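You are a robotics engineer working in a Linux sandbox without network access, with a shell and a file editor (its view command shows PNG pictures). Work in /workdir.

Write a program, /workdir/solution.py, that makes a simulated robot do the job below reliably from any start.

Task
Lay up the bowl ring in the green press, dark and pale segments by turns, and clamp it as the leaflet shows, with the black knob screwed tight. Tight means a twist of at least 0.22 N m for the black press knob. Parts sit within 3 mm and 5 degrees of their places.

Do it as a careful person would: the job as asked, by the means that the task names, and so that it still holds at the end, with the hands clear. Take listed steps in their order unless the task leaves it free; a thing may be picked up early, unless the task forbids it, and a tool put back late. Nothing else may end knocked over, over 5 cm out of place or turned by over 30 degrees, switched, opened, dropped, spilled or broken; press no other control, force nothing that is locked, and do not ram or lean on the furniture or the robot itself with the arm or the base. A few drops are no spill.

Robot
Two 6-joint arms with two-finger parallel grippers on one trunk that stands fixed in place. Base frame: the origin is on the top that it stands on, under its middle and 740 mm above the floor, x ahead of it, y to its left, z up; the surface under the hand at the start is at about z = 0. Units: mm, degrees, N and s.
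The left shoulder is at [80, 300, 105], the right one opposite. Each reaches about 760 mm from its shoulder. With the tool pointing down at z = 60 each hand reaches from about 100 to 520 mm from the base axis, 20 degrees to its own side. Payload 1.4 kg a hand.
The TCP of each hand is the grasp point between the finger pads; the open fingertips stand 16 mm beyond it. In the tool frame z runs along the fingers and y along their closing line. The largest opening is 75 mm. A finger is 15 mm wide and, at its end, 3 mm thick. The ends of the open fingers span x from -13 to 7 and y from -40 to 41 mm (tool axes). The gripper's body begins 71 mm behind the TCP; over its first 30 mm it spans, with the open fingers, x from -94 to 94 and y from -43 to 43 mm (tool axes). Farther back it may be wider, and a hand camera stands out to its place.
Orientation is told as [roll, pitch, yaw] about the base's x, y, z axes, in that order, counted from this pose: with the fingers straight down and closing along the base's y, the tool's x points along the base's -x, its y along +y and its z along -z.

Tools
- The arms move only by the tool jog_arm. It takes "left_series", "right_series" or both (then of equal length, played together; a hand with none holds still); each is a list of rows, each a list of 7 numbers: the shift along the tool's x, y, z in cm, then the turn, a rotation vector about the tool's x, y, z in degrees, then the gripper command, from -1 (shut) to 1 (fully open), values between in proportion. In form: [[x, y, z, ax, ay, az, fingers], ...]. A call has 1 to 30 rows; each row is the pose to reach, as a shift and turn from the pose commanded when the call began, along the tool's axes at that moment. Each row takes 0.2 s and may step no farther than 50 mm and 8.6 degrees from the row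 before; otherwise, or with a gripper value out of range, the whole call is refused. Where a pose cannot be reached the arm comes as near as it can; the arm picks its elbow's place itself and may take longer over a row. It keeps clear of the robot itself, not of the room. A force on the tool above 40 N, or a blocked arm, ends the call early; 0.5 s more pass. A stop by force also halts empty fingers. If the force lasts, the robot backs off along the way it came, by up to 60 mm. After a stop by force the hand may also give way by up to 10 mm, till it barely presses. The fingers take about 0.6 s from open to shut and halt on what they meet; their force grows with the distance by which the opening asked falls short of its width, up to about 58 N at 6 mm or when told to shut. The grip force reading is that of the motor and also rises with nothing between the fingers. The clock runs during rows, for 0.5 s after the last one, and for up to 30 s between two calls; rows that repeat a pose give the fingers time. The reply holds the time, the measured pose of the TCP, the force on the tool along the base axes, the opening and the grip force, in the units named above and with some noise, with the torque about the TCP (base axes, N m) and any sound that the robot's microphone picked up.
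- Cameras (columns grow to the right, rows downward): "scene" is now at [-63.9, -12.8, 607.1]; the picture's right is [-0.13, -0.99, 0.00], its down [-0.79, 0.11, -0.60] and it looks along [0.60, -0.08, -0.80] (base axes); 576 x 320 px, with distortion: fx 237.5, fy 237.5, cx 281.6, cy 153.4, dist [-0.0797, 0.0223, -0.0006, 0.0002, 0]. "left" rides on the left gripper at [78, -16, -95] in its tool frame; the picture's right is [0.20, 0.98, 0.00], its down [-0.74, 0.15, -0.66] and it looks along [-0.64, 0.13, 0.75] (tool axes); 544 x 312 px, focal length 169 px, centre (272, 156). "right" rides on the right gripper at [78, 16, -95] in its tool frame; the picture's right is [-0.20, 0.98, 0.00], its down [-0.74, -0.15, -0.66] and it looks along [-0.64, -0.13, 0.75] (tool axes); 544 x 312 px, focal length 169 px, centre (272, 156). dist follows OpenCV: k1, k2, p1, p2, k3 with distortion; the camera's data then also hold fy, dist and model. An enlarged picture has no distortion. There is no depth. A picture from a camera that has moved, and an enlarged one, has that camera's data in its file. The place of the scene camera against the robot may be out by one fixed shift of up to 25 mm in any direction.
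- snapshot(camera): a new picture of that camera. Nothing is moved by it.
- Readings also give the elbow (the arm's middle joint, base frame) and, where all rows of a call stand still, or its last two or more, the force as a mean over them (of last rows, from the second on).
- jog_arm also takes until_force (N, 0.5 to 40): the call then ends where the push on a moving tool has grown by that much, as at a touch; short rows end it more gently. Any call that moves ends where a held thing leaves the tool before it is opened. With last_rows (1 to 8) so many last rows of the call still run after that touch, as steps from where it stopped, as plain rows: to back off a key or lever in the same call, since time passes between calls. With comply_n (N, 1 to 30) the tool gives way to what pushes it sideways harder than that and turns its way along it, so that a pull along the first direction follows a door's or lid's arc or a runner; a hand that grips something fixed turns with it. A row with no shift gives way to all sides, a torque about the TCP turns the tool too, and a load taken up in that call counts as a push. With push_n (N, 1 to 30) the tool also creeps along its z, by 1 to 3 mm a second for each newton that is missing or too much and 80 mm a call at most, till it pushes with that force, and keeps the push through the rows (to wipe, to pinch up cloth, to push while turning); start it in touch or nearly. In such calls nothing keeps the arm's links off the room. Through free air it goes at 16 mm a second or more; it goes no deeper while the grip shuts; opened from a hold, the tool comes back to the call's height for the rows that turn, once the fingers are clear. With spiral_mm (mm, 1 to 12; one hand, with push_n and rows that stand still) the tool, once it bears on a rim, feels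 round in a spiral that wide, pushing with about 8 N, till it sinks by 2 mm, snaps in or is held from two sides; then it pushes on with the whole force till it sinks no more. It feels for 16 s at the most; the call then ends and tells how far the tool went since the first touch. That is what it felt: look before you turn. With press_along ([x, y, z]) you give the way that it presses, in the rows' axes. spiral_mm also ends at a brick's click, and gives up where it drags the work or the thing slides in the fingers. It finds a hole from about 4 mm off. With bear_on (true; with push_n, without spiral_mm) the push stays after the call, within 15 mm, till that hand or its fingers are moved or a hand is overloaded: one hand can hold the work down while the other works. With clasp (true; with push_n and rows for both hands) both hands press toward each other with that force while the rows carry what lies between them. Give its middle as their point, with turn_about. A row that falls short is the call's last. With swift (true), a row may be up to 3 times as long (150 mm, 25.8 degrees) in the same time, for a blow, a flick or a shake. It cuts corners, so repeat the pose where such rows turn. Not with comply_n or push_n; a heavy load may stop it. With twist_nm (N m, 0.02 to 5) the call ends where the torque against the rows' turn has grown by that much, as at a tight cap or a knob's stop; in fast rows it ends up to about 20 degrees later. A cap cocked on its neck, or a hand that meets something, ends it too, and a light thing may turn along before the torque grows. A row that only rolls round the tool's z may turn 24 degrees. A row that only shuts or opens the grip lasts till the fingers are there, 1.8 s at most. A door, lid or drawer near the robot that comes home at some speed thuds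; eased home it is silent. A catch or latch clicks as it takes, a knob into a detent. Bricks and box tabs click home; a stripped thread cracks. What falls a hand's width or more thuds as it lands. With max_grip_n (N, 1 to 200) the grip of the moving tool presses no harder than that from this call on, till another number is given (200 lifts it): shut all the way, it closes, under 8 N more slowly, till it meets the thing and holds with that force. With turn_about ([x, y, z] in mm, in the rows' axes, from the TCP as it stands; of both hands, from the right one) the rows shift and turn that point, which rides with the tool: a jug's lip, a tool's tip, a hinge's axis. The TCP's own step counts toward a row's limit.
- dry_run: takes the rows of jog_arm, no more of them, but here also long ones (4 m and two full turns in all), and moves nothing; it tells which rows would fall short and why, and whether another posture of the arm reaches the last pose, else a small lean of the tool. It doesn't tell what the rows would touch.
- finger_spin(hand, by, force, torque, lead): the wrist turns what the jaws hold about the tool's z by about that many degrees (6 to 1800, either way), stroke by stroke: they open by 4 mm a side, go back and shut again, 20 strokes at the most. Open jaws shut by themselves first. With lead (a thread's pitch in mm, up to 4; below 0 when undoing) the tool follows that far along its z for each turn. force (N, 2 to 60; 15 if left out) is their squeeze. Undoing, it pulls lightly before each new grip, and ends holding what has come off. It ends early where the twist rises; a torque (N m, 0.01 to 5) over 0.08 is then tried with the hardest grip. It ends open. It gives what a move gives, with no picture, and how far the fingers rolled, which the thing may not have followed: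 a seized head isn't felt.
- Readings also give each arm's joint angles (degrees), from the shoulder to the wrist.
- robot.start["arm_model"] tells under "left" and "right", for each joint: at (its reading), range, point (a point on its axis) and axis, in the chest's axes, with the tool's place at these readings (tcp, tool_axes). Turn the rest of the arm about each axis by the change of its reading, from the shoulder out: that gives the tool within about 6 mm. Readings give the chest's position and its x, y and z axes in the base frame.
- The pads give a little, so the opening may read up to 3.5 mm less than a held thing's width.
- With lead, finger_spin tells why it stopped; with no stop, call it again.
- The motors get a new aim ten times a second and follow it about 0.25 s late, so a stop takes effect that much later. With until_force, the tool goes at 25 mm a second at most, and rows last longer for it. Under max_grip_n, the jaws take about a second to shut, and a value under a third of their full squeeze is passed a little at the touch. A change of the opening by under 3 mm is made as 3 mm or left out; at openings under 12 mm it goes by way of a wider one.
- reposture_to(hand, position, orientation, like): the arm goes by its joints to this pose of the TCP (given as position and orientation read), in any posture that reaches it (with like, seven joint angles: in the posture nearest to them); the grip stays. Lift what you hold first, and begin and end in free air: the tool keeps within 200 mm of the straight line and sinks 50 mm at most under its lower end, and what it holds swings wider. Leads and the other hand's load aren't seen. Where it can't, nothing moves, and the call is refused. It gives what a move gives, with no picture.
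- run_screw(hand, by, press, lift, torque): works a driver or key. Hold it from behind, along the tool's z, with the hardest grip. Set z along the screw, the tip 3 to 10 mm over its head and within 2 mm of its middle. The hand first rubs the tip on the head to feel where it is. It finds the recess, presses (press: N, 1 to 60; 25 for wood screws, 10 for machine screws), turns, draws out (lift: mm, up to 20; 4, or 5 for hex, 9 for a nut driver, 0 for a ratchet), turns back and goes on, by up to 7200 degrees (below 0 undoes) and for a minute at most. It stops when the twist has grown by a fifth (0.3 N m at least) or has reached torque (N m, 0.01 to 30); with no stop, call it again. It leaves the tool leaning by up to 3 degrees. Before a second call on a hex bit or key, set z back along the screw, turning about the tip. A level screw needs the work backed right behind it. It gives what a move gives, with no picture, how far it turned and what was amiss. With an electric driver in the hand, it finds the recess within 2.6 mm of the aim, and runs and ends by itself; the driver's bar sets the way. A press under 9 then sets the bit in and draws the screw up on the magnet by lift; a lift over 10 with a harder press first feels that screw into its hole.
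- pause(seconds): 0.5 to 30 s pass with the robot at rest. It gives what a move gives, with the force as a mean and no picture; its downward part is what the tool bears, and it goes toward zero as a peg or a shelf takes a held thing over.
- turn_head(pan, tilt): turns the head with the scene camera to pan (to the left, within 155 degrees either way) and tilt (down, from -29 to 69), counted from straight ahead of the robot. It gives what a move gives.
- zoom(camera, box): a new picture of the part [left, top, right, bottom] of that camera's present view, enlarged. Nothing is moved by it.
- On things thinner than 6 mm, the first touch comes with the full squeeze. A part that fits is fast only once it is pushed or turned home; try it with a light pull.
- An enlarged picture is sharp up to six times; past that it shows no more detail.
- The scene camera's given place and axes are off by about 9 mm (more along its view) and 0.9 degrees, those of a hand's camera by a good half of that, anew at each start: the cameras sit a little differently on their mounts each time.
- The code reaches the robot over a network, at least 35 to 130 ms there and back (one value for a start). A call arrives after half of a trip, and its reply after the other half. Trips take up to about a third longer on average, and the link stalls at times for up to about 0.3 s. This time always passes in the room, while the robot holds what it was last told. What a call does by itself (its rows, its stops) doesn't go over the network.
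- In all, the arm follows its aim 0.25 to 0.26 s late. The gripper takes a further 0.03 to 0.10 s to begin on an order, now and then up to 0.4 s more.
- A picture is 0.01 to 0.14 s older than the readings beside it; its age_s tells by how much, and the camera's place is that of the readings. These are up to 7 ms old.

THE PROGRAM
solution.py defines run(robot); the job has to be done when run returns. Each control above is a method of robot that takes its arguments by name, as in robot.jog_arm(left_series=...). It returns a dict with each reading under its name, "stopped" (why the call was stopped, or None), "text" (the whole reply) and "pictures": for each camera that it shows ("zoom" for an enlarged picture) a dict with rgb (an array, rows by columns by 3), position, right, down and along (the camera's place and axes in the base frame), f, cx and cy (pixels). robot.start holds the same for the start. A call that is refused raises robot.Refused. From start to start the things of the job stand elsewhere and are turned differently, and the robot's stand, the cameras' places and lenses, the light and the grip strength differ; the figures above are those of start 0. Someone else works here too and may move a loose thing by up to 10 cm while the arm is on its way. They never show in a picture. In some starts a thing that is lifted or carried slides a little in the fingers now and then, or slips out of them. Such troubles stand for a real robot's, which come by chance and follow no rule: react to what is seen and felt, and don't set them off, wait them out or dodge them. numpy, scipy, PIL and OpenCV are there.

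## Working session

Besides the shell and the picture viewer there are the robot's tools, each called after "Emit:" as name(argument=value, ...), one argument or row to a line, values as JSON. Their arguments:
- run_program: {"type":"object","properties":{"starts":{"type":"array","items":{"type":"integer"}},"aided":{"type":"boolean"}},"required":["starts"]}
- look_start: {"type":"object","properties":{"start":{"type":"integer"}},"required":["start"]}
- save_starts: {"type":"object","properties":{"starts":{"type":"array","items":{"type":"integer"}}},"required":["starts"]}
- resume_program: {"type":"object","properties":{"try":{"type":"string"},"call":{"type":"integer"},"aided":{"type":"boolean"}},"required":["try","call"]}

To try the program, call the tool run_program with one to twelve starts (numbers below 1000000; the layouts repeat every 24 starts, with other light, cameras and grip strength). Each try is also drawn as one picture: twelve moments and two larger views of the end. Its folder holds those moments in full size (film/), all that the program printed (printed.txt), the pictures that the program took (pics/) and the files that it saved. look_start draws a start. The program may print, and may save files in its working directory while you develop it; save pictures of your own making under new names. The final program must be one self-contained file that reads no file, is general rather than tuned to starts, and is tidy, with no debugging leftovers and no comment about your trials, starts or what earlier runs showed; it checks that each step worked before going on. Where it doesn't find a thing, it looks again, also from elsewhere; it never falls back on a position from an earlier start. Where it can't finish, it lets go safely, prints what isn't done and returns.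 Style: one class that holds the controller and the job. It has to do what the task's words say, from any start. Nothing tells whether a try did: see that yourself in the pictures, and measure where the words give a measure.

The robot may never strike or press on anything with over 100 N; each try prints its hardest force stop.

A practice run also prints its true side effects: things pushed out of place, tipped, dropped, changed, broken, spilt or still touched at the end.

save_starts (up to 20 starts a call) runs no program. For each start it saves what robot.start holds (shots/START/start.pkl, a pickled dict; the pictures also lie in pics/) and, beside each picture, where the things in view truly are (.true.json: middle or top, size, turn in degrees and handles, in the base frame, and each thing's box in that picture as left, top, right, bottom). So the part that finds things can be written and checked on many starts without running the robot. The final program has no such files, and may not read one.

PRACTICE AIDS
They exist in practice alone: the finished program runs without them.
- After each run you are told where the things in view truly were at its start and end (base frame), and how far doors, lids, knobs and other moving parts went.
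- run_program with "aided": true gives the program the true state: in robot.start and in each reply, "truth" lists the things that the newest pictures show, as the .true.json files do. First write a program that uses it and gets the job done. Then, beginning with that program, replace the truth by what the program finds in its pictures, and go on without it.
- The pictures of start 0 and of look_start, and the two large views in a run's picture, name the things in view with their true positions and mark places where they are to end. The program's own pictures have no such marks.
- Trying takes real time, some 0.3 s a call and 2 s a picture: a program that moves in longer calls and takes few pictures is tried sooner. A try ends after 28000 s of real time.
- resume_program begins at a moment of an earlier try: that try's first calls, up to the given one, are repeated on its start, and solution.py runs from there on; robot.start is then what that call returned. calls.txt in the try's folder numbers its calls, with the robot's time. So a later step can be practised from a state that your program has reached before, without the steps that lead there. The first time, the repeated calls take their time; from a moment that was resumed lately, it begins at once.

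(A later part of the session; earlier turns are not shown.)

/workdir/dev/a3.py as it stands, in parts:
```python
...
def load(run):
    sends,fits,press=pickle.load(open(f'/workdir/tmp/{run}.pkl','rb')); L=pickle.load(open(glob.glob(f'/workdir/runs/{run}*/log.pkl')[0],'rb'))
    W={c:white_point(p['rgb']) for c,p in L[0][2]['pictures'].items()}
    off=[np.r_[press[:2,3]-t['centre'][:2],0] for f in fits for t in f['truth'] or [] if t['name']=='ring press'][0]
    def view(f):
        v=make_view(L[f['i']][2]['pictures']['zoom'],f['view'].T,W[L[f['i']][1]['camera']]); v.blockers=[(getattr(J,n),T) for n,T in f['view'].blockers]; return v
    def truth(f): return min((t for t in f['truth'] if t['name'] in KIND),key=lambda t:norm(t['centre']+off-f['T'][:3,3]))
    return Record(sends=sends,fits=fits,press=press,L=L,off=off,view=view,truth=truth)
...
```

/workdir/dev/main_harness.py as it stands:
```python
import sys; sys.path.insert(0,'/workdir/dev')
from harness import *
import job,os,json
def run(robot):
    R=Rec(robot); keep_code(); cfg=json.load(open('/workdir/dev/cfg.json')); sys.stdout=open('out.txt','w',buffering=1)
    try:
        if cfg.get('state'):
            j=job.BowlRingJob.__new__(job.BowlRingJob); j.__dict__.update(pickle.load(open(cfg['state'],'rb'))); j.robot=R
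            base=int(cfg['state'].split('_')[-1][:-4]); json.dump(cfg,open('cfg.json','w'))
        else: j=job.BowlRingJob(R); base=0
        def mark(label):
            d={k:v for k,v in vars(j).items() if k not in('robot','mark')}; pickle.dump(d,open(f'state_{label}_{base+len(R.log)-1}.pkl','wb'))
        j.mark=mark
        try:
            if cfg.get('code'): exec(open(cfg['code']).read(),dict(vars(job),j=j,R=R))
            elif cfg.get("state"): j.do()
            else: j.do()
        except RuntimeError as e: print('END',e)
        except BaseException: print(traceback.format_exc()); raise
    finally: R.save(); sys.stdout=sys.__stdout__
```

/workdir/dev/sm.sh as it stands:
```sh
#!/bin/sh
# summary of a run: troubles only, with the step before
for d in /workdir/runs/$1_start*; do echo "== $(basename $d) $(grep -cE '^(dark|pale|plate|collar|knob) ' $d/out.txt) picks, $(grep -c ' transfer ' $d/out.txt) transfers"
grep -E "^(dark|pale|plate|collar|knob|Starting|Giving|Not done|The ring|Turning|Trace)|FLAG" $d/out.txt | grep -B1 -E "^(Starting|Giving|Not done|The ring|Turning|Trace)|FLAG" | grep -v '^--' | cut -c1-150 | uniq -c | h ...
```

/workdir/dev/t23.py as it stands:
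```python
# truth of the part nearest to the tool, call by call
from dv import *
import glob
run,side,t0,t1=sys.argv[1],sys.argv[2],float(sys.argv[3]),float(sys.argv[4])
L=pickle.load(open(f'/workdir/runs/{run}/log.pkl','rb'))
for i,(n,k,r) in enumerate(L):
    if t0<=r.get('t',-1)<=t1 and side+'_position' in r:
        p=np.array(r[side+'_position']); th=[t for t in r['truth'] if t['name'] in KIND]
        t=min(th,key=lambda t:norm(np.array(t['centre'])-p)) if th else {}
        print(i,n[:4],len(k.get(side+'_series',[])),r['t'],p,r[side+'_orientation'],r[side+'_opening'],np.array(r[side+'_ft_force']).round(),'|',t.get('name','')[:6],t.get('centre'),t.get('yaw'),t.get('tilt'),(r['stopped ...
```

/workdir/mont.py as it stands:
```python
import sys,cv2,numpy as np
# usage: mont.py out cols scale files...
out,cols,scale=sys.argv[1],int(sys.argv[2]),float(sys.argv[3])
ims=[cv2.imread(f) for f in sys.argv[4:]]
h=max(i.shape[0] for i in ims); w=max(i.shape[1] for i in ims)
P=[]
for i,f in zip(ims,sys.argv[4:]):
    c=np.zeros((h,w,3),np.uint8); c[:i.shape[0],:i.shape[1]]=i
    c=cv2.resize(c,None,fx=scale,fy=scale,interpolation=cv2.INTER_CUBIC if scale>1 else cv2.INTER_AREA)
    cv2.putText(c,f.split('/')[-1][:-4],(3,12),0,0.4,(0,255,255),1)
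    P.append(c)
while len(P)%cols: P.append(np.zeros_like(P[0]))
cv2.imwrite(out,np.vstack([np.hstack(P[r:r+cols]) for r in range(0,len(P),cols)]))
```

View /workdir/start0/pics/000_scene.png

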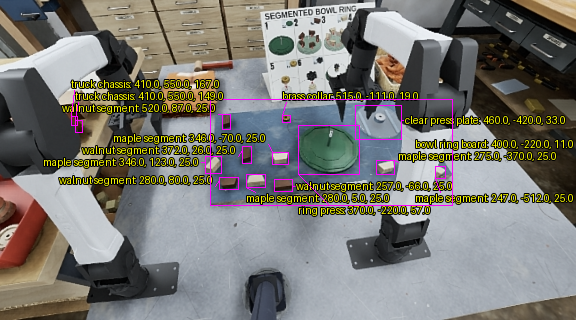

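```bash
cd /workdir && python mont.py tmp/m.png 3 1 runs/003_start2/pics/00[1236789]_zoom.png runs/003_start2/pics/010_zoom.png; python - <<'E'
import json
d=json.load(open('/workdir/shots/0/pics/000_scene.true.json')) if __import__('os').path.exists('/workdir/shots/0/pics/000_scene.true.json') else None
print(json.dumps(d)[:2500])
E
```

```text
{"time_s": 0.0, "things": [{"name": "walnut segment", "centre": [280.0, 80.0, 25.0], "size": [48.0, 22.0, 22.0], "yaw": -90.0, "tilt": 0, "foot_top_z": [14.0, 36.0], "box": [219, 177, 238, 189]}, {"name": "maple segment", "centre": [280.0, 5.0, 25.0], "size": [48.0, 22.0, 22.0], "yaw": 90.0, "tilt": 0, "foot_top_z": [14.0, 36.0], "box": [246, 174, 265, 187]}, {"name": "walnut segment", "centre": [257.0, -66.0, 25.0], "size": [48.0, 22.0, 22.0], "yaw": 91.0, "tilt": 0, "foot_top_z": [14.0, 36.0], "box": [274, 179, 292, 191]}, {"name": "maple segment", "centre": [346.0, 123.0, 25.0], "size": [48.0, 22.0, 22.0], "yaw": -38.0, "tilt": 0, "foot_top_z": [14.0, 36.0], "box": [205, 156, 221, 173]}, {"name": "walnut segment", "centre": [372.0, 26.0, 25.0], "size": [48.0, 22.0, 22.0], "yaw": -4.0, "tilt": 0, "foot_top_z": [14.0, 36.0], "box": [242, 146, 251, 163]}, {"name": "maple segment", "centre": [346.0, -70.0, 25.0], "size": [48.0, 22.0, 22.0], "yaw": -90.0, "tilt": 0, "foot_top_z": [14.0, 36.0], "box": [272, 152, 288, 164]}, {"name": "walnut segment", "centre": [520.0, 87.0, 25.0], "size": [48.0, 22.0, 22.0], "yaw": -1.0, "tilt": 0, "foot_top_z": [14.0, 36.0], "box": [222, 114, 230, 129]}, {"name": "maple segment", "centre": [275.0, -370.0, 25.0], "size": [48.0, 22.0, 22.0], "yaw": -82.0, "tilt": 0, "foot_top_z": [14.0, 36.0], "box": [376, 160, 394, 174]}, {"name": "maple segment", "centre": [247.0, -512.0, 25.0], "size": [48.0, 22.0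, 22.0], "yaw": -140.0, "tilt": 0, "foot_top_z": [14.0, 36.0], "box": [435, 166, 445, 178]}, {"name": "clear press plate", "centre": [460.0, -420.0, 33.0], "size": [156.0, 156.0, 24.0], "yaw": -90.0, "tilt": 0, "foot_top_z": [21.0, 45.0], "box": [355, 105, 401, 139]}, {"name": "brass collar", "centre": [515.0, -111.0, 19.0], "size": [26.0, 26.0, 10.0], "yaw": 126.0, "tilt": 0, "foot_top_z": [14.0, 24.0], "box": [282, 115, 290, 122]}, {"name": "black press knob", "centre": [400.0, -565.0, 25.0], "size": [44.0, 40.0, 22.0], "yaw": -176.0, "tilt": 0, "foot_top_z": [14.0, 36.0]}, {"name": "ring press", "centre": [370.0, -220.0, 57.0], "size": [184.0, 184.0, 86.0], "yaw": -90.0, "tilt": 0, "foot_top_z": [14.0, 100.0], "box": [298, 125, 359, 174]}, {"name": "bowl ring board", "centre": [400.0, -220.0, 11.0], "size": [700.0, 340.0, 21.0], "yaw": -90.0, "tilt": 0, "foot_top_z": [0.0, 21.0], "box": [210, 99, 452, 205]}, {"name": "truck chassis", "centre": [410.0, 550.0, 149.0], "size": [170.0, 60.0, 18.0], "yaw": 92.0, "tilt": 0, "foot_top_
```

View /workdir/tmp/m.png

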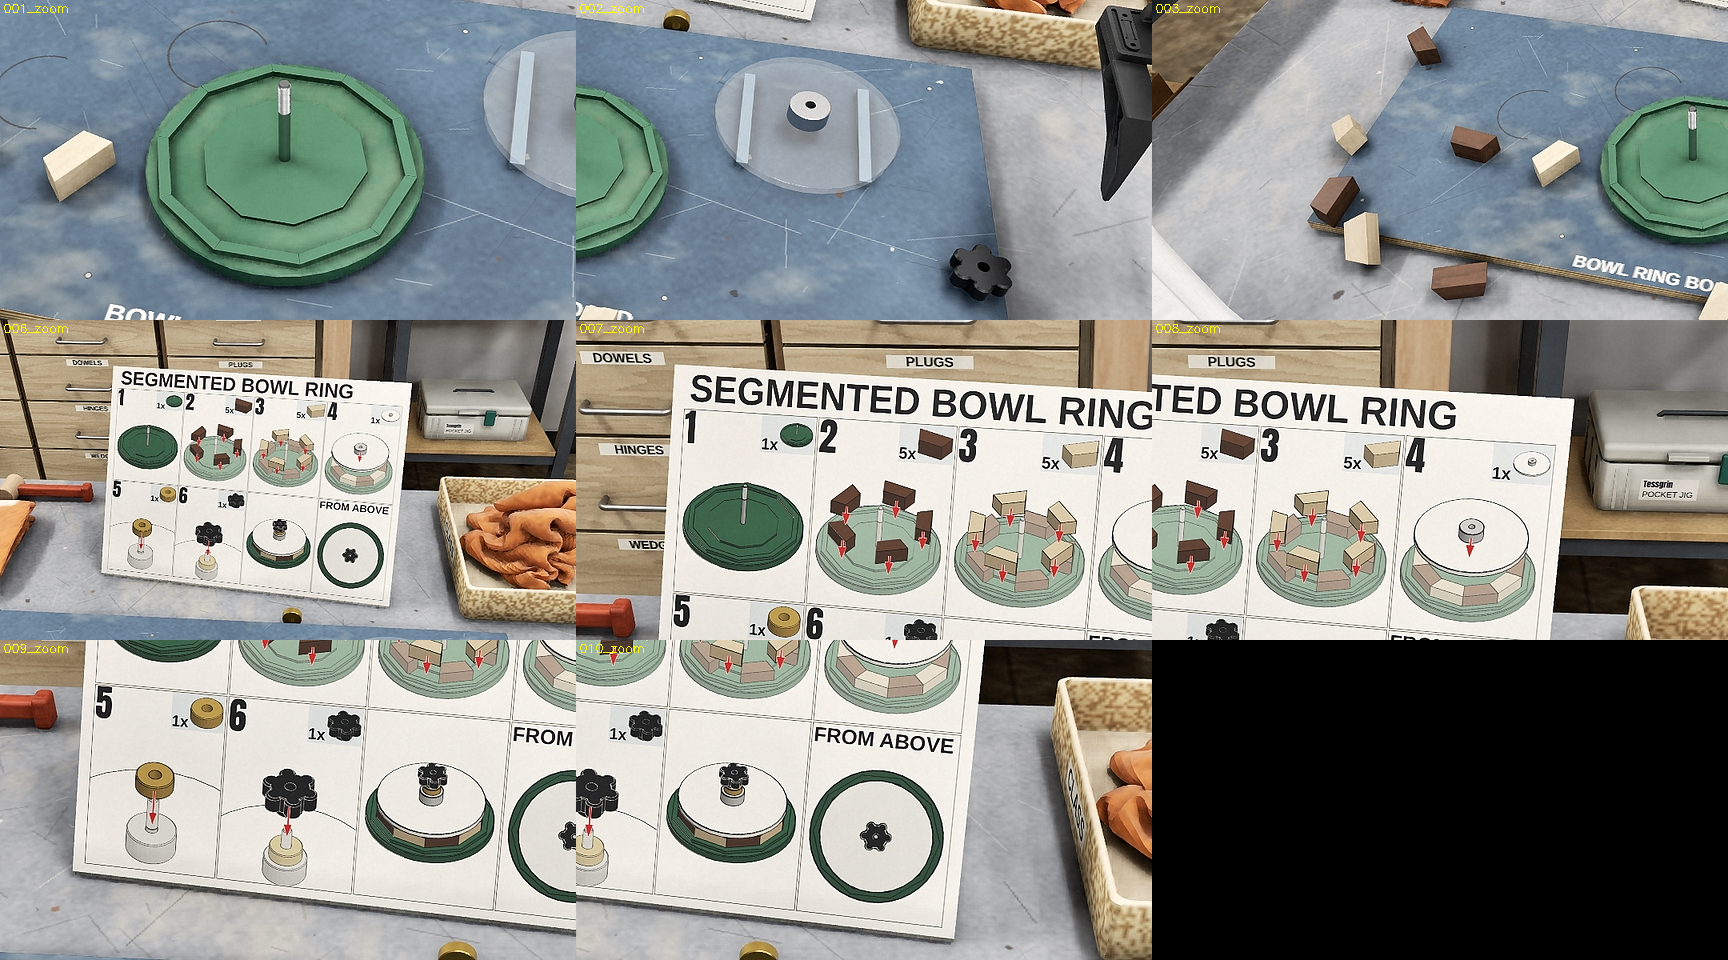

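```bash
cd /workdir && cp dev/main_harness.py solution.py
```

```text
(no output)
```

Emit:
run_program(
  starts=[30,37,41,26,34,32,46,35,29,42],
  aided=true,
)

```text
start 30: the program ran to its end; ended at 866 s after 610 calls; force stops 1, the hardest at 40 N; side effects: none; picture: runs/027_start30/film.png
truly, at the start (base frame, mm): walnut segment middle [342.0, 439.0, 25.0], turned -112.0 degrees; maple segment middle [251.0, 402.0, 11.0], turned 101.0 degrees; walnut segment middle [318.0, 308.0, 25.0], turned -110.0 degrees; maple segment middle [412.0, 447.0, 25.0], turned 177.0 degrees; walnut segment middle [398.0, 375.0, 25.0], turned -6.0 degrees; maple segment middle [396.0, 280.0, 25.0], turned -90.0 degrees; walnut segment middle [491.0, 471.0, 25.0], turned -32.0 degrees; maple segment middle [253.0, -8.0, 11.0], turned -66.0 degrees; walnut segment middle [342.0, -110.0, 25.0], turned 173.0 degrees; maple segment middle [325.0, -201.0, 25.0], turned -19.0 degrees; clear press plate middle [510.0, -70.0, 33.0], turned -90.0 degrees; brass collar middle [514.0, 324.0, 19.0], turned -55.0 degrees; black press knob middle [405.0, -180.0, 25.0], turned -180.0 degrees; wheel tray middle [230.0, 920.0, 163.0], turned 89.0 degrees; truck chassis middle [460.0, 900.0, 149.0], turned 92.0 degrees; truck chassis middle [460.0, 900.0, 167.0], turned 91.0 degrees
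truly, at the end (base frame, mm): walnut segment middle [368.0, 93.0, 39.0], turned 126.0 degrees; maple segment middle [472.0, 168.0, 39.0], turned 126.0 degrees; walnut segment middle [440.0, 69.0, 39.0], turned -162.0 degrees; maple segment middle [356.0, 131.0, 39.0], turned 90.0 degrees; walnut segment middle [439.0, 191.0, 39.0], turned -18.0 degrees; maple segment middle [471.0, 92.0, 39.0], turned -126.0 degrees; walnut segment middle [484.0, 129.0, 39.0], turned -90.0 degrees; maple segment middle [400.0, 69.0, 39.0], turned -18.0 degrees; walnut segment middle [368.0, 168.0, 39.0], turned 54.0 degrees; maple segment middle [400.0, 191.0, 39.0], turned 18.0 degrees; clear press plate middle [420.0, 130.0, 62.0], turned -79.0 degrees; brass collar middle [419.0, 130.0, 79.0], turned -75.0 degrees; black press knob middle [420.0, 130.0, 95.0], turned 115.0 degrees; wheel tray middle [230.0, 920.0, 163.0], turned 89.0 degrees

start 37: the program ran to its end; ended at 816 s after 565 calls; force stops 0; side effects: none; picture: runs/027_start37/film.png
truly, at the start (base frame, mm): walnut segment middle [265.0, 55.0, 19.0], turned 7.0 degrees; maple segment middle [292.0, -27.0, 25.0], turned -138.0 degrees; walnut segment middle [255.0, -80.0, 11.0], turned 77.0 degrees; maple segment middle [371.0, 77.0, 25.0], turned -28.0 degrees; walnut segment middle [396.0, 5.0, 25.0], turned -96.0 degrees; maple segment middle [396.0, -70.0, 25.0], turned -90.0 degrees; walnut segment middle [512.0, 89.0, 25.0], turned -110.0 degrees; maple segment middle [325.0, -370.0, 25.0], turned -82.0 degrees; walnut segment middle [251.0, -489.0, 11.0], turned -27.0 degrees; maple segment middle [325.0, -520.0, 25.0], turned -96.0 degrees; clear press plate middle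 [510.0, -420.0, 33.0], turned -90.0 degrees; brass collar middle [517.0, -84.0, 19.0], turned -6.0 degrees; black press knob middle [455.0, -539.0, 25.0], turned -110.0 degrees; truck chassis middle [460.0, 550.0, 149.0], turned 92.0 degrees; truck chassis middle [460.0, 550.0, 167.0], turned 91.0 degrees; truck chassis middle [460.0, 550.0, 185.0], turned 92.0 degrees
truly, at the end (base frame, mm): walnut segment middle [369.0, -182.0, 39.0], turned 54.0 degrees; maple segment middle [400.0, -281.0, 39.0], turned 162.0 degrees; walnut segment middle [485.0, -220.0, 39.0], turned -90.0 degrees; maple segment middle [473.0, -257.0, 39.0], turned -126.0 degrees; walnut segment middle [368.0, -258.0, 39.0], turned 126.0 degrees; maple segment middle [356.0, -220.0, 39.0], turned 90.0 degrees; walnut segment middle [441.0, -281.0, 39.0], turned -162.0 degrees; maple segment middle [473.0, -183.0, 39.0], turned -54.0 degrees; walnut segment middle [441.0, -160.0, 39.0], turned -18.0 degrees; maple segment middle [401.0, -159.0, 39.0], turned 17.0 degrees; clear press plate middle [420.0, -220.0, 62.0], turned -68.0 degrees; brass collar middle [420.0, -220.0, 79.0], turned -25.0 degrees; black press knob middle [420.0, -220.0, 95.0], turned -138.0 degrees; wheel tray middle [230.0, 570.0, 163.0], turned 89.0 degrees; truck chassis middle [460.0, 550.0, 185.0], turned 92.0 degrees; truck chassis middle [460.0, 550.0, 167.0], turned 91.0 degrees

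start 41: the program ran to its end; ended at 897 s after 633 calls; force stops 0; side effects: none; picture: runs/027_start41/film.png
truly, at the start (base frame, mm): walnut segment middle [304.0, 430.0, 25.0], turned 114.0 degrees; maple segment middle [264.0, 361.0, 18.0], turned -161.0 degrees; walnut segment middle [339.0, 303.0, 25.0], turned -85.0 degrees; maple segment middle [370.0, 508.0, 11.0], turned 19.0 degrees; walnut segment middle [438.0, 366.0, 25.0], turned -95.0 degrees; maple segment middle [396.0, 280.0, 25.0], turned -90.0 degrees; walnut segment middle [477.0, 469.0, 25.0], turned -70.0 degrees; maple segment middle [254.0, -3.0, 11.0], turned -7.0 degrees; walnut segment middle [254.0, -114.0, 11.0], turned 133.0 degrees; maple segment middle [311.0, -206.0, 25.0], turned -131.0 degrees; clear press plate middle [510.0, -70.0, 33.0], turned -90.0 degrees; brass collar middle [562.0, 96.0, 19.0], turned 54.0 degrees; black press knob middle [423.0, -203.0, 25.0], turned 146.0 degrees; ring press middle [420.0, 130.0, 57.0], turned -90.0 degrees; bowl ring board middle [450.0, 130.0, 11.0], turned -90.0 degrees; bowl ring leaflet middle [787.0, 149.0, 133.0], turned -82.0 degrees
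truly, at the end (base frame, mm): walnut segment middle [368.0, 167.0, 39.0], turned 55.0 degrees; maple segment middle [356.0, 129.0, 39.0], turned 91.0 degrees; walnut segment middle [484.0, 132.0, 39.0], turned -90.0 degrees; maple segment middle [472.0, 94.0, 39.0], turned 54.0 degrees; walnut segment middle [441.0, 70.0, 39.0], turned -161.0 degrees; maple segment middle [401.0, 69.0, 39.0], turned 163.0 degrees; walnut segment middle [369.0, 92.0, 39.0], turned 127.0 degrees; maple segment middle [399.0, 191.0, 39.0], turned 19.0 degrees; walnut segment middle [438.0, 192.0, 39.0], turned -17.0 degrees; maple segment middle [471.0, 169.0, 39.0], turned -53.0 degrees; clear press plate middle [420.0, 130.0, 62.0], turned -77.0 degrees; brass collar middle [421.0, 131.0, 79.0], turned 58.0 degrees; black press knob middle [420.0, 130.0, 95.0], turned 145.0 degrees; large toy wheel middle [183.0, 827.0, 151.0], turned 89.0 degrees; wheel tray middle [230.0, 920.0, 163.0], turned 89.0 degrees

start 26: the program ran to its end; ended at 864 s after 613 calls; force stops 0; side effects: none; picture: runs/027_start26/film.png
truly, at the start (base frame, mm): walnut segment middle [302.0, 459.0, 25.0], turned 179.0 degrees; maple segment middle [268.0, 412.0, 19.0], turned -159.0 degrees; walnut segment middle [251.0, 306.0, 11.0], turned -70.0 degrees; maple segment middle [389.0, 493.0, 20.0], turned 44.0 degrees; walnut segment middle [396.0, 355.0, 25.0], turned -96.0 degrees; maple segment middle [392.0, 266.0, 25.0], turned 147.0 degrees; walnut segment middle [528.0, 474.0, 25.0], turned -135.0 degrees; maple segment middle [268.0, 75.0, 21.0], turned 162.0 degrees; walnut segment middle [261.0, -90.0, 11.0], turned 97.0 degrees; maple segment middle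 [295.0, -169.0, 25.0], turned -82.0 degrees; clear press plate middle [510.0, -70.0, 33.0], turned -90.0 degrees; brass collar middle [633.0, 55.0, 13.0], turned 91.0 degrees; black press knob middle [376.0, -198.0, 25.0], turned -125.0 degrees; large toy wheel middle [183.0, 827.0, 151.0], turned 89.0 degrees; wheel tray middle [230.0, 920.0, 163.0], turned 89.0 degrees; truck chassis middle [460.0, 900.0, 149.0], turned 92.0 degrees
truly, at the end (base frame, mm): walnut segment middle [367.0, 94.0, 39.0], turned 125.0 degrees; maple segment middle [471.0, 93.0, 39.0], turned -126.0 degrees; walnut segment middle [440.0, 191.0, 39.0], turned 162.0 degrees; maple segment middle [401.0, 191.0, 39.0], turned 18.0 degrees; walnut segment middle [484.0, 131.0, 39.0], turned -90.0 degrees; maple segment middle [356.0, 131.0, 39.0], turned 89.0 degrees; walnut segment middle [439.0, 70.0, 39.0], turned -162.0 degrees; maple segment middle [399.0, 70.0, 39.0], turned 161.0 degrees; walnut segment middle [368.0, 168.0, 39.0], turned 53.0 degrees; maple segment middle [472.0, 168.0, 39.0], turned -54.0 degrees; clear press plate middle [420.0, 131.0, 62.0], turned -77.0 degrees; brass collar middle [419.0, 130.0, 79.0], turned 102.0 degrees; black press knob middle [420.0, 130.0, 95.0], turned -87.0 degrees; wheel tray middle [230.0, 920.0, 163.0], turned 89.0 degrees

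start 34: the program ran to its end; ended at 1079 s after 683 calls; force stops 0; side effects: none; picture: runs/027_start34/film.png
truly, at the start (base frame, mm): walnut segment middle [305.0, 456.0, 25.0], turned 32.0 degrees; maple segment middle [282.0, 367.0, 25.0], turned -61.0 degrees; walnut segment middle [245.0, 299.0, 11.0], turned 75.0 degrees; maple segment middle [396.0, 430.0, 25.0], turned 82.0 degrees; walnut segment middle [396.0, 355.0, 25.0], turned -96.0 degrees; maple segment middle [377.0, 283.0, 25.0], turned 99.0 degrees; walnut segment middle [480.0, 455.0, 25.0], turned -138.0 degrees; maple segment middle [287.0, -30.0, 25.0], turned 68.0 degrees; walnut segment middle [339.0, -94.0, 25.0], turned 110.0 degrees; maple segment middle [319.0, -200.0, 25.0], turned -85.0 degrees; clear press plate middle [510.0, -70.0, 33.0], turned -90.0 degrees; brass collar middle [627.0, 123.0, 13.0], turned 26.0 degrees; black press knob middle [447.0, -241.0, 20.0], turned -175.0 degrees; ring press middle [420.0, 130.0, 57.0], turned -90.0 degrees; bowl ring board middle [450.0, 130.0, 11.0], turned -90.0 degrees; bowl ring leaflet middle [768.0, 129.0, 133.0], turned -94.0 degrees
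truly, at the end (base frame, mm): walnut segment middle [439.0, 191.0, 39.0], turned -18.0 degrees; maple segment middle [471.0, 92.0, 39.0], turned -126.0 degrees; walnut segment middle [484.0, 129.0, 39.0], turned 90.0 degrees; maple segment middle [400.0, 191.0, 39.0], turned 18.0 degrees; walnut segment middle [439.0, 69.0, 39.0], turned -162.0 degrees; maple segment middle [356.0, 131.0, 39.0], turned 89.0 degrees; walnut segment middle [368.0, 93.0, 39.0], turned 126.0 degrees; maple segment middle [400.0, 69.0, 39.0], turned 162.0 degrees; walnut segment middle [368.0, 168.0, 39.0], turned 54.0 degrees; maple segment middle [472.0, 167.0, 39.0], turned -55.0 degrees; clear press plate middle [420.0, 130.0, 62.0], turned -73.0 degrees; brass collar middle [419.0, 130.0, 79.0], turned -78.0 degrees; black press knob middle [420.0, 130.0, 95.0], turned 173.0 degrees

start 32: the program ran to its end; ended at 744 s after 511 calls; force stops 0; side effects: none; picture: runs/027_start32/film.png
truly, at the start (base frame, mm): maple segment middle [326.0, 344.0, 25.0], turned 0.0 degrees; walnut segment middle [251.0, 308.0, 11.0], turned -19.0 degrees; maple segment middle [396.0, 430.0, 25.0], turned 82.0 degrees; walnut segment middle [439.0, 351.0, 25.0], turned -29.0 degrees; maple segment middle [383.0, 323.0, 25.0], turned -94.0 degrees; walnut segment middle [470.0, 468.0, 25.0], turned -16.0 degrees; maple segment middle [248.0, -83.0, 11.0], turned 109.0 degrees; walnut segment middle [325.0, -95.0, 25.0], turned 82.0 degrees; maple segment middle [325.0, -170.0, 25.0], turned -96.0 degrees; clear press plate middle [510.0, -70.0, 33.0], turned -90.0 degrees; brass collar middle [560.0, 333.0, 19.0], turned 174.0 degrees; black press knob middle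 [439.0, -231.0, 18.0], turned -116.0 degrees; ring press middle [420.0, 130.0, 57.0], turned -90.0 degrees; bowl ring board middle [450.0, 130.0, 11.0], turned -90.0 degrees; orange t-shirt middle [800.0, -298.0, 43.0], its own corners (two of the hem, then the upper outer ends) [[694.0, -276.0, 8.0], [915.0, -247.0, 17.0], [860.0, -302.0, 7.0], [767.0, -302.0, 7.0]], the middle of its top edge [896.0, -326.0, 8.0], 17% lying open; plywood crate middle [800.0, -290.0, 28.0], turned 180.0 degrees
truly, at the end (base frame, mm): walnut segment middle [440.0, 69.0, 39.0], turned 18.0 degrees; maple segment middle [400.0, 191.0, 39.0], turned 18.0 degrees; walnut segment middle [368.0, 168.0, 39.0], turned 54.0 degrees; maple segment middle [356.0, 130.0, 39.0], turned 90.0 degrees; walnut segment middle [439.0, 191.0, 39.0], turned -18.0 degrees; maple segment middle [472.0, 93.0, 39.0], turned -126.0 degrees; walnut segment middle [484.0, 131.0, 39.0], turned -90.0 degrees; maple segment middle [400.0, 70.0, 39.0], turned -18.0 degrees; walnut segment middle [368.0, 93.0, 39.0], turned 126.0 degrees; maple segment middle [472.0, 168.0, 39.0], turned -54.0 degrees; clear press plate middle [420.0, 131.0, 62.0], turned -75.0 degrees; brass collar middle [420.0, 131.0, 79.0], turned 144.0 degrees; black press knob middle [420.0, 130.0, 95.0], turned -85.0 degrees; wheel tray middle [230.0, 920.0, 163.0], turned 89.0 degrees

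start 46: the program ran to its end; ended at 810 s after 540 calls; force stops 0; side effects: none; picture: runs/027_start46/film.png
truly, at the start (base frame, mm): maple segment middle [337.0, 386.0, 25.0], turned 64.0 degrees; walnut segment middle [259.0, 309.0, 11.0], turned 67.0 degrees; maple segment middle [396.0, 430.0, 25.0], turned 82.0 degrees; walnut segment middle [416.0, 362.0, 25.0], turned -153.0 degrees; maple segment middle [396.0, 280.0, 25.0], turned -90.0 degrees; walnut segment middle [467.0, 492.0, 19.0], turned 128.0 degrees; maple segment middle [256.0, 38.0, 11.0], turned 27.0 degrees; walnut segment middle [292.0, -100.0, 25.0], turned 93.0 degrees; maple segment middle [294.0, -215.0, 25.0], turned -4.0 degrees; clear press plate middle [510.0, -70.0, 33.0], turned -90.0 degrees; brass collar middle [606.0, 271.0, 19.0], turned 11.0 degrees; black press knob middle [396.0, -234.0, 13.0], turned -83.0 degrees; ring press middle [420.0, 130.0, 57.0], turned -90.0 degrees; bowl ring board middle [450.0, 130.0, 11.0], turned -90.0 degrees; orange t-shirt middle [800.0, -298.0, 43.0], its own corners (two of the hem, then the upper outer ends) [[694.0, -276.0, 8.0], [915.0, -247.0, 17.0], [860.0, -302.0, 7.0], [767.0, -302.0, 7.0]], the middle of its top edge [896.0, -326.0, 8.0], 17% lying open; bowl ring leaflet middle [772.0, 100.0, 133.0], turned -99.0 degrees
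truly, at the end (base frame, mm): walnut segment middle [368.0, 168.0, 39.0], turned 54.0 degrees; maple segment middle [400.0, 191.0, 39.0], turned 18.0 degrees; walnut segment middle [485.0, 130.0, 39.0], turned -90.0 degrees; maple segment middle [472.0, 168.0, 39.0], turned -54.0 degrees; walnut segment middle [441.0, 69.0, 39.0], turned -163.0 degrees; maple segment middle [472.0, 93.0, 39.0], turned -126.0 degrees; walnut segment middle [440.0, 191.0, 39.0], turned -18.0 degrees; maple segment middle [356.0, 131.0, 39.0], turned 89.0 degrees; walnut segment middle [368.0, 93.0, 39.0], turned 125.0 degrees; maple segment middle [399.0, 69.0, 39.0], turned 161.0 degrees; clear press plate middle [420.0, 129.0, 62.0], turned -77.0 degrees; brass collar middle [420.0, 130.0, 79.0], turned -4.0 degrees; black press knob middle [420.0, 130.0, 95.0], turned -73.0 degrees; wheel tray middle [230.0, 920.0, 163.0], turned 89.0 degrees

start 35: the program ran to its end; ended at 664 s after 460 calls; force stops 0; side effects: none; picture: runs/027_start35/film.png
truly, at the start (base frame, mm): walnut segment middle [203.0, 38.0, 11.0], turned -28.0 degrees; maple segment middle [280.0, 5.0, 25.0], turned 90.0 degrees; walnut segment middle [197.0, -53.0, 11.0], turned -36.0 degrees; maple segment middle [368.0, 93.0, 25.0], turned -82.0 degrees; walnut segment middle [379.0, 17.0, 25.0], turned -156.0 degrees; maple segment middle [346.0, -70.0, 25.0], turned -90.0 degrees; walnut segment middle [421.0, 102.0, 25.0], turned 8.0 degrees; maple segment middle [206.0, -290.0, 11.0], turned -159.0 degrees; walnut segment middle [275.0, -445.0, 25.0], turned 82.0 degrees; maple segment middle [260.0, -504.0, 25.0], turned 5.0 degrees; clear press plate middle [460.0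, -420.0, 33.0], turned -90.0 degrees; brass collar middle [512.0, -10.0, 19.0], turned -45.0 degrees; black press knob middle [355.0, -530.0, 25.0], turned 180.0 degrees; ring press middle [370.0, -220.0, 57.0], turned -90.0 degrees; bowl ring board middle [400.0, -220.0, 11.0], turned -90.0 degrees; truck chassis middle [410.0, 550.0, 149.0], turned 92.0 degrees
truly, at the end (base frame, mm): walnut segment middle [434.0, -219.0, 39.0], turned -89.0 degrees; maple segment middle [350.0, -159.0, 39.0], turned 18.0 degrees; walnut segment middle [318.0, -182.0, 39.0], turned -126.0 degrees; maple segment middle [421.0, -182.0, 39.0], turned -54.0 degrees; walnut segment middle [390.0, -280.0, 39.0], turned -162.0 degrees; maple segment middle [422.0, -257.0, 39.0], turned -125.0 degrees; walnut segment middle [389.0, -159.0, 39.0], turned -18.0 degrees; maple segment middle [349.0, -281.0, 39.0], turned -19.0 degrees; walnut segment middle [317.0, -257.0, 39.0], turned 125.0 degrees; maple segment middle [305.0, -220.0, 39.0], turned 90.0 degrees; clear press plate middle [370.0, -220.0, 62.0], turned -58.0 degrees; brass collar middle [370.0, -221.0, 79.0], turned -59.0 degrees; black press knob middle [370.0, -220.0, 95.0], turned 172.0 degrees; wheel tray middle [180.0, 570.0, 163.0], turned 89.0 degrees; truck chassis middle [410.0, 550.0, 185.0], turned 92.0 degrees; truck chassis middle [410.0, 550.0, 167.0], turned 91.0 degrees

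start 29: the program ran to its end; ended at 863 s after 566 calls; force stops 0; side effects: none; picture: runs/027_start29/film.png
truly, at the start (base frame, mm): walnut segment middle [326.0, 506.0, 11.0], turned 171.0 degrees; maple segment middle [260.0, 414.0, 11.0], turned 87.0 degrees; walnut segment middle [267.0, 332.0, 19.0], turned -59.0 degrees; maple segment middle [454.0, 474.0, 25.0], turned -44.0 degrees; walnut segment middle [386.0, 422.0, 25.0], turned -11.0 degrees; maple segment middle [396.0, 280.0, 25.0], turned -90.0 degrees; walnut segment middle [523.0, 463.0, 25.0], turned 116.0 degrees; maple segment middle [256.0, -23.0, 11.0], turned 9.0 degrees; walnut segment middle [325.0, -95.0, 25.0], turned 82.0 degrees; maple segment middle [258.0, -127.0, 11.0], turned 88.0 degrees; clear press plate middle [510.0, -70.0, 33.0], turned -90.0 degrees; brass collar middle [596.0, 41.0, 19.0], turned -16.0 degrees; black press knob middle [453.0, -212.0, 25.0], turned -122.0 degrees; wheel tray middle [230.0, 920.0, 163.0], turned 89.0 degrees; truck chassis middle [460.0, 900.0, 149.0], turned 92.0 degrees; truck chassis middle [460.0, 900.0, 167.0], turned 91.0 degrees
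truly, at the end (base frame, mm): walnut segment middle [440.0, 69.0, 39.0], turned -162.0 degrees; maple segment middle [356.0, 130.0, 39.0], turned 90.0 degrees; walnut segment middle [484.0, 129.0, 39.0], turned -91.0 degrees; maple segment middle [473.0, 166.0, 39.0], turned -55.0 degrees; walnut segment middle [441.0, 190.0, 39.0], turned -19.0 degrees; maple segment middle [472.0, 92.0, 39.0], turned -126.0 degrees; walnut segment middle [368.0, 168.0, 39.0], turned 54.0 degrees; maple segment middle [400.0, 191.0, 39.0], turned 18.0 degrees; walnut segment middle [368.0, 93.0, 39.0], turned 126.0 degrees; maple segment middle [400.0, 70.0, 39.0], turned 162.0 degrees; clear press plate middle [420.0, 129.0, 62.0], turned -76.0 degrees; brass collar middle [420.0, 130.0, 79.0], turned -11.0 degrees; black press knob middle [420.0, 130.0, 95.0], turned -120.0 degrees; wheel tray middle [230.0, 920.0, 163.0], turned 89.0 degrees

start 42: the program ran to its end; ended at 1058 s after 775 calls; force stops 0; side effects: none; picture: runs/027_start42/film.png
truly, at the start (base frame, mm): walnut segment middle [301.0, 447.0, 25.0], turned 35.0 degrees; maple segment middle [330.0, 355.0, 25.0], turned 90.0 degrees; walnut segment middle [253.0, 308.0, 11.0], turned -12.0 degrees; maple segment middle [373.0, 443.0, 25.0], turned 112.0 degrees; walnut segment middle [439.0, 406.0, 25.0], turned -10.0 degrees; maple segment middle [396.0, 280.0, 25.0], turned -90.0 degrees; walnut segment middle [466.0, 470.0, 25.0], turned -21.0 degrees; maple segment middle [250.0, -21.0, 11.0], turned 83.0 degrees; walnut segment middle [311.0, -97.0, 25.0], turned -178.0 degrees; maple segment middle [328.0, -195.0, 25.0], turned -50.0 degrees; clear press plate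 middle [510.0, -70.0, 33.0], turned -90.0 degrees; brass collar middle [567.0, 78.0, 19.0], turned -18.0 degrees; black press knob middle [387.0, -132.0, 25.0], turned 173.0 degrees; ring press middle [420.0, 130.0, 57.0], turned -90.0 degrees; bowl ring board middle [450.0, 130.0, 11.0], turned -90.0 degrees; orange t-shirt middle [800.0, -298.0, 43.0], its own corners (two of the hem, then the upper outer ends) [[694.0, -276.0, 8.0], [915.0, -247.0, 17.0], [860.0, -302.0, 7.0], [767.0, -302.0, 7.0]], the middle of its top edge [896.0, -326.0, 8.0], 17% lying open
truly, at the end (base frame, mm): walnut segment middle [440.0, 191.0, 39.0], turned -18.0 degrees; maple segment middle [400.0, 191.0, 39.0], turned 18.0 degrees; walnut segment middle [368.0, 93.0, 39.0], turned 126.0 degrees; maple segment middle [356.0, 130.0, 39.0], turned 90.0 degrees; walnut segment middle [369.0, 168.0, 39.0], turned 54.0 degrees; maple segment middle [400.0, 69.0, 39.0], turned 161.0 degrees; walnut segment middle [484.0, 128.0, 39.0], turned -91.0 degrees; maple segment middle [472.0, 168.0, 39.0], turned -55.0 degrees; walnut segment middle [439.0, 69.0, 39.0], turned -163.0 degrees; maple segment middle [472.0, 91.0, 39.0], turned -127.0 degrees; clear press plate middle [421.0, 130.0, 62.0], turned -79.0 degrees; brass collar middle [421.0, 130.0, 79.0], turned -16.0 degrees; black press knob middle [421.0, 130.0, 95.0], turned 162.0 degrees; wheel tray middle [230.0, 920.0, 163.0], turned 89.0 degrees
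```

```bash
cd /workdir && dev/sm.sh 027
```

```text
== 027_start26 17 picks, 4 transfers
      1 knob left [310. -32.  27.] direct 2.0 7 538.9
      1 The ring is laid up and clamped.
== 027_start29 18 picks, 5 transfers
      1 knob left [322. -22.  25.] direct 0.1 0 603.5
      1 The ring is laid up and clamped.
== 027_start30 17 picks, 3 transfers
      1 knob left [316. -25.  28.] direct 0.3 0 593.0
      1 Starting this step afresh: a move stopped in row 2 (left hand): the force on the tool passed its limit at 40 N (the readings are from after the stop);
      1 knob left [313. -20.  27.] direct 0.4 1 624.0
      1 The ring is laid up and clamped.
== 027_start32 16 picks, 3 transfers
      1 knob left [295. -26.  26.] direct 0.9 7 517.8
      1 The ring is laid up and clamped.
== 027_start34 16 picks, 3 transfers
      1 plate left [519. -92.  35.] direct 3.6 35 437.2
      5 Starting this step afresh: the brass collar is not where it was.
      1 knob right [ 444. -261.   17.] transfer 12.3 35 690.7
      1 Starting this step afresh: the black knob is not where it was.
      1 knob left [352. -57.  28.] direct 0.2 0 763.5
      1 The ring is laid up and clamped.
== 027_start35 15 picks, 2 transfers
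      1 knob right [ 355. -529.   29.] direct 0.1 0 442.1
      1 The ring is laid up and clamped.
== 027_start37 17 picks, 3 transfers
      1 dark right [ 240. -484.   15.] transfer 12.2 25 257.2
      1 Starting this step afresh: the fingers missed the dark segment.
      1 plate right [ 500. -414.   34.] direct 0.2 4 473.6
      1 Starting this step afresh: a move stopped in row 6 (right hand): the held thing left the tool; the commanded pose is now the measured one.
      1 knob right [ 445. -532.   25.] direct 0.1 0 576.4
      1 The ring is laid up and clamped.
== 027_start41 17 picks, 3 transfers
      1 pale left [ 321. -196.   29.] direct 7.6 40 292.2
      1 Starting this step afresh: the pale segment cannot go to its place in this grip.
      1 knob left [326. -19.  25.] direct 1.4 7 575.4
      1 The ring is laid up and clamped.
== 027_start42 18 picks, 2 transfers
      1 pale left [ 334. -194.   27.] direct 3.3 28 323.0
      1 Starting this step afresh: the segment does not go down into the trough.
      1 pale left [318. -12.  26.] direct 0.3 4 471.2
      1 Starting this step afresh: the segment does not go down into the trough.
      1 pale left [321. -14.  26.] direct 2.2 21 564.5
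      1 Starting this step afresh: the segment does not go down into the trough.
      1 plate left [513. -71.  34.] direct 3.6 35 704.8
      1 Starting this step afresh: the brass collar is not where it was.
      1 knob left [ 389. -132.   27.] direct 3.4 12 801.9
      1 The ring is laid up and clamped.
== 027_start46 15 picks, 2 transfers
      1 knob left [341.  -2.  26.] direct 0.1 1 557.2
      1 The ring is laid up and clamped.
```

```bash
cd /workdir && grep -B22 -A3 "force on the tool" runs/027_start30/out.txt | cut -c1-140; cd dev; export OMP_NUM_THREADS=1; python t23.py 027_start30 left 593 612; echo; python t23.py 027_start37 right 474 490; python t23.py 027_start37 right 257 275; grep -B3 -A3 "fingers missed" ../runs/027_start37/out.txt
```

```text
  load collar 0.95 116 [-0.1  0.   0.1 -0.1 -0.1  0.1]
  press True [-0.9 -0.9 -0.1 -0.1  0.1 -0.1]
    aimed [0. 0.] [-0.1 -0.1  2.7] [-2.4 -1.2  1.4]
  load collar 0.95 116 [ 0.  -0.  -0.1 -0.   0.   0.1]
  press True [ 0.2  0.1  0.2  0.1 -0.1  0.1]
    aimed [0. 0.] [0.1 0.1 2.9] [-0.1  1.1  3. ]
  load collar 0.96 116 [-0.  -0.   0.  -0.  -0.   0.1]
  press True [ 0.2  0.9 -0.6  0.1 -0.   0.1]
    aimed [0. 0.] [0.  0.2 3.9] [-0.4  1.8  3.3]
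  load collar 0.94 116 [ 0.  -0.  -0.  -0.   0.   0.1]
  press True [-0.   0.1  0.4 -0.3  0.1 -0.1]
    aimed [0. 0.] [0.3 0.  4. ] [-0.7 -0.1  4.1]
    leaned [-1.1 -0.6 -8.9]
    lowered [-0.9 -0.9  3.  -0.7 -0.5  0.2]
knob right [ 403. -185.   25.] transfer 8.1 4 563.0
  take knob 44.0 [ 0.3 -1.   0.4 -0.1  0.1  0.1]
  load knob 0.8 204 [-1.8  2.   0.9  0.5  0.5 -0.2]
  down [ 1.1 -0.6  0.3  0.1 -0.2 -0.2] 3
knob left [316. -25.  28.] direct 0.3 0 593.0
  take knob 39.9 [-0.2  0.8  1.5 -0.   1.   0.1]
  load knob 0.8 185 [-0.2 -0.3 -0.1  0.7  0.1  0. ]
  press True [-1.7 -2.   1.   0.4 -0.5  0.2]
Starting this step afresh: a move stopped in row 2 (left hand): the force on the tool passed its limit at 40 N (the readings are from after 
  load knob 0.87 186 [-0.  -0.1  0.   0.2 -0.1  0.1]
  down [ 2.2 -0.9  0.4 -0.5 -0.4  0. ] 1
knob left [313. -20.  27.] direct 0.4 1 624.0
459 jog_ 18 593.0 [311.8 -25.1  89.7] [1.2, 4.2, -149.8] 74.5 [-2.  3. -1.] | black  [316.0, -19.0, 25.0] -150.0 0 
461 jog_ 2 595.1 [316.7 -26.   61.2] [1.3, 0.9, -150.2] 57.5 [-1. -2.  2.] | black  [316.0, -19.0, 25.0] -150.0 0 
462 jog_ 4 596.5 [315.1 -26.1  37.9] [2.0, 1.1, -150.3] 57.5 [-0.  0.  1.] | black  [316.0, -19.0, 25.0] -150.0 0 
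463 jog_ 3 597.6 [316.3 -27.4  38.6] [2.5, 1.5, -150.3] 57.5 [ 1. -1.  1.] | black  [316.0, -19.0, 25.0] -150.0 0 
464 jog_ 3 598.8 [316.7 -26.5  36.6] [2.1, 1.8, -150.3] 57.5 [ 2. -2.  1.] | black  [316.0, -19.0, 25.0] -150.0 0 
465 jog_ 4 600.7 [316.9 -27.1  36.4] [2.2, 1.8, -150.3] 38.6 [ 2. -0.  0.] | black  [317.0, -21.0, 25.0] -151.0 1 
466 jog_ 4 602.1 [318.  -27.5  61.6] [2.1, 1.9, -150.3] 38.6 [ 1.  0. -2.] | black  [317.0, -22.0, 50.0] -151.0 1 
467 jog_ 12 605.1 [423.2 128.5 133.8] [0.6, 2.2, -134.4] 38.6 [-4.  3. -3.] | black  [420.0, 129.0, 125.0] -135.0 1 
470 jog_ 2 607.4 [419.2 128.6 120.4] [0.5, 1.7, -135.0] 38.6 [-3.  2. -2.] | black  [416.0, 129.0, 112.0] -135.0 2 stopped in row 2 (left hand): the force on the tool passed i
471 repo 0 608.2 [419.3 128.4 120.5] [0.6, 1.7, -135.0] 38.6 [-0.  1. -0.] | black  [416.0, 129.0, 112.0] -135.0 2 
472 jog_ 3 609.4 [419.3 128.4 120.5] [0.6, 1.7, -135.0] 38.6 [-1. -1.  0.] | black  [416.0, 129.0, 112.0] -135.0 2 
473 jog_ 4 610.8 [421.1 128.6 151.4] [0.9, 1.7, -134.9] 38.6 [-5.  3. -2.] | black  [418.0, 128.0, 143.0] -135.0 1 

344 jog_ 3 475.0 [ 511.6 -419.2   72.8] [0.5, 4.0, 95.1] 51.9 [ 8. -1.  2.] | clear  [510.0, -420.0, 33.0] -90.0 0 
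345 jog_ 4 476.4 [ 512.3 -419.4   48.1] [0.3, 4.3, 95.5] 51.9 [ 7. -0.  2.] | clear  [510.0, -420.0, 33.0] -90.0 0 
346 jog_ 4 477.8 [ 512.4 -419.1   47.2] [0.3, 4.3, 95.5] 33.1 [-3.  1.  0.] | clear  [512.0, -420.0, 33.0] -90.0 0 
347 jog_ 4 479.2 [ 515.3 -419.6   81.4] [-0.4, 4.6, 95.5] 33.1 [-4.  1. -3.] | clear  [515.0, -420.0, 67.0] -90.0 1 
348 jog_ 13 481.5 [ 477.2 -296.6  158.9] [-5.7, 5.6, 111.7] 0.0 [ 1. -0. -0.] | maple  [472.0, -257.0, 39.0] -125.0 0 stopped in row 6 (right hand): the held thing left the tool;
349 repo 0 482.3 [ 477.2 -296.9  158.8] [-5.7, 5.6, 111.6] 0.0 [1. 1. 0.] | maple  [472.0, -257.0, 39.0] -125.0 0 
350 jog_ 3 483.4 [ 477.5 -297.1  159.4] [-5.8, 5.7, 111.6] 0.0 [-3. -0. -3.] | maple  [472.0, -257.0, 39.0] -125.0 0 
351 jog_ 1 484.2 [ 477.4 -296.6  159.1] [-5.7, 5.6, 111.7] 0.0 [-0. -0. -1.] | maple  [472.0, -257.0, 39.0] -125.0 0 
352 jog_ 3 485.4 [ 477.4 -296.4  159.1] [-5.7, 5.6, 111.7] 19.9 [-0. -0. -1.] | maple  [472.0, -257.0, 39.0] -125.0 0 
353 jog_ 3 486.5 [ 473.3 -296.8  188. ] [-7.1, 6.0, 111.6] 19.9 [ 0. -1. -1.] | walnut [440.0, -281.0, 39.0] -161.0 0 
178 jog_ 5 257.2 [ 257.9 -476.1   85.1] [0.3, 25.2, 63.7] 74.9 [-3.  0. -2.] | walnut [251.0, -489.0, 11.0] -27.0 90 
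180 jog_ 2 258.8 [ 258.3 -477.1   60. ] [7.9, 25.2, 67.6] 66.7 [-3.  2. -1.] | walnut [251.0, -489.0, 11.0] -27.0 90 
181 jog_ 4 260.2 [ 253.1 -484.5   38.3] [7.6, 25.3, 67.3] 66.7 [0. 1. 3.] | walnut [251.0, -489.0, 11.0] -27.0 90 
182 jog_ 3 261.4 [ 253.9 -484.2   38.4] [7.5, 25.4, 67.4] 66.7 [1. 1. 0.] | walnut [251.0, -489.0, 11.0] -27.0 90 
183 jog_ 4 262.7 [ 259.1 -487.2   46.4] [5.8, 26.1, 67.1] 0.0 [0. 0. 2.] | walnut [216.0, -473.0, 11.0] 43.0 90 
184 jog_ 1 263.5 [ 259.4 -487.    46.7] [5.8, 26.2, 67.2] 0.0 [ 0. -0.  0.] | walnut [216.0, -473.0, 11.0] 43.0 90 
185 jog_ 3 264.7 [ 259.6 -486.8   46.7] [5.7, 26.2, 67.2] 65.9 [-0.  0.  1.] | walnut [216.0, -473.0, 11.0] 43.0 90 
186 jog_ 3 265.8 [ 262.  -486.4   75. ] [5.6, 26.2, 67.1] 65.9 [-1. -0. -2.] | walnut [216.0, -473.0, 11.0] 43.0 90 
187 jog_ 6 267.6 [ 268.8 -477.2  128.1] [8.5, 29.1, 62.9] 74.9 [-5. -1. -1.] | maple  [325.0, -520.0, 25.0] -96.0 0 
189 jog_ 19 272.7 [ 223.  -484.3   84.7] [-1.3, 20.4, -46.3] 74.9 [-3.  4. -1.] | walnut [216.0, -473.0, 11.0] 43.0 90 
191 jog_ 2 274.1 [ 217.4 -479.5   56.2] [-1.5, 21.4, -46.4] 65.9 [1. 0. 2.] | walnut [216.0, -473.0, 11.0] 43.0 90 
dark right [ 240. -484.   15.] transfer 12.2 25 257.2
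  take dark 48.4 [ 0.9 -1.1 -1.6  0.2 -0.2  0. ]
  opening 0.0
Starting this step afresh: the fingers missed the dark segment.
dark right [ 204. -468.   13.] transfer 11.0 21 272.7
  take dark 48.4 [-0.7 -0.5 -1.6  0.4  0.1 -0.5]
  load dark 0.89 86 [-0.2 -0.7  0.4  0.4 -0.   0. ]
```

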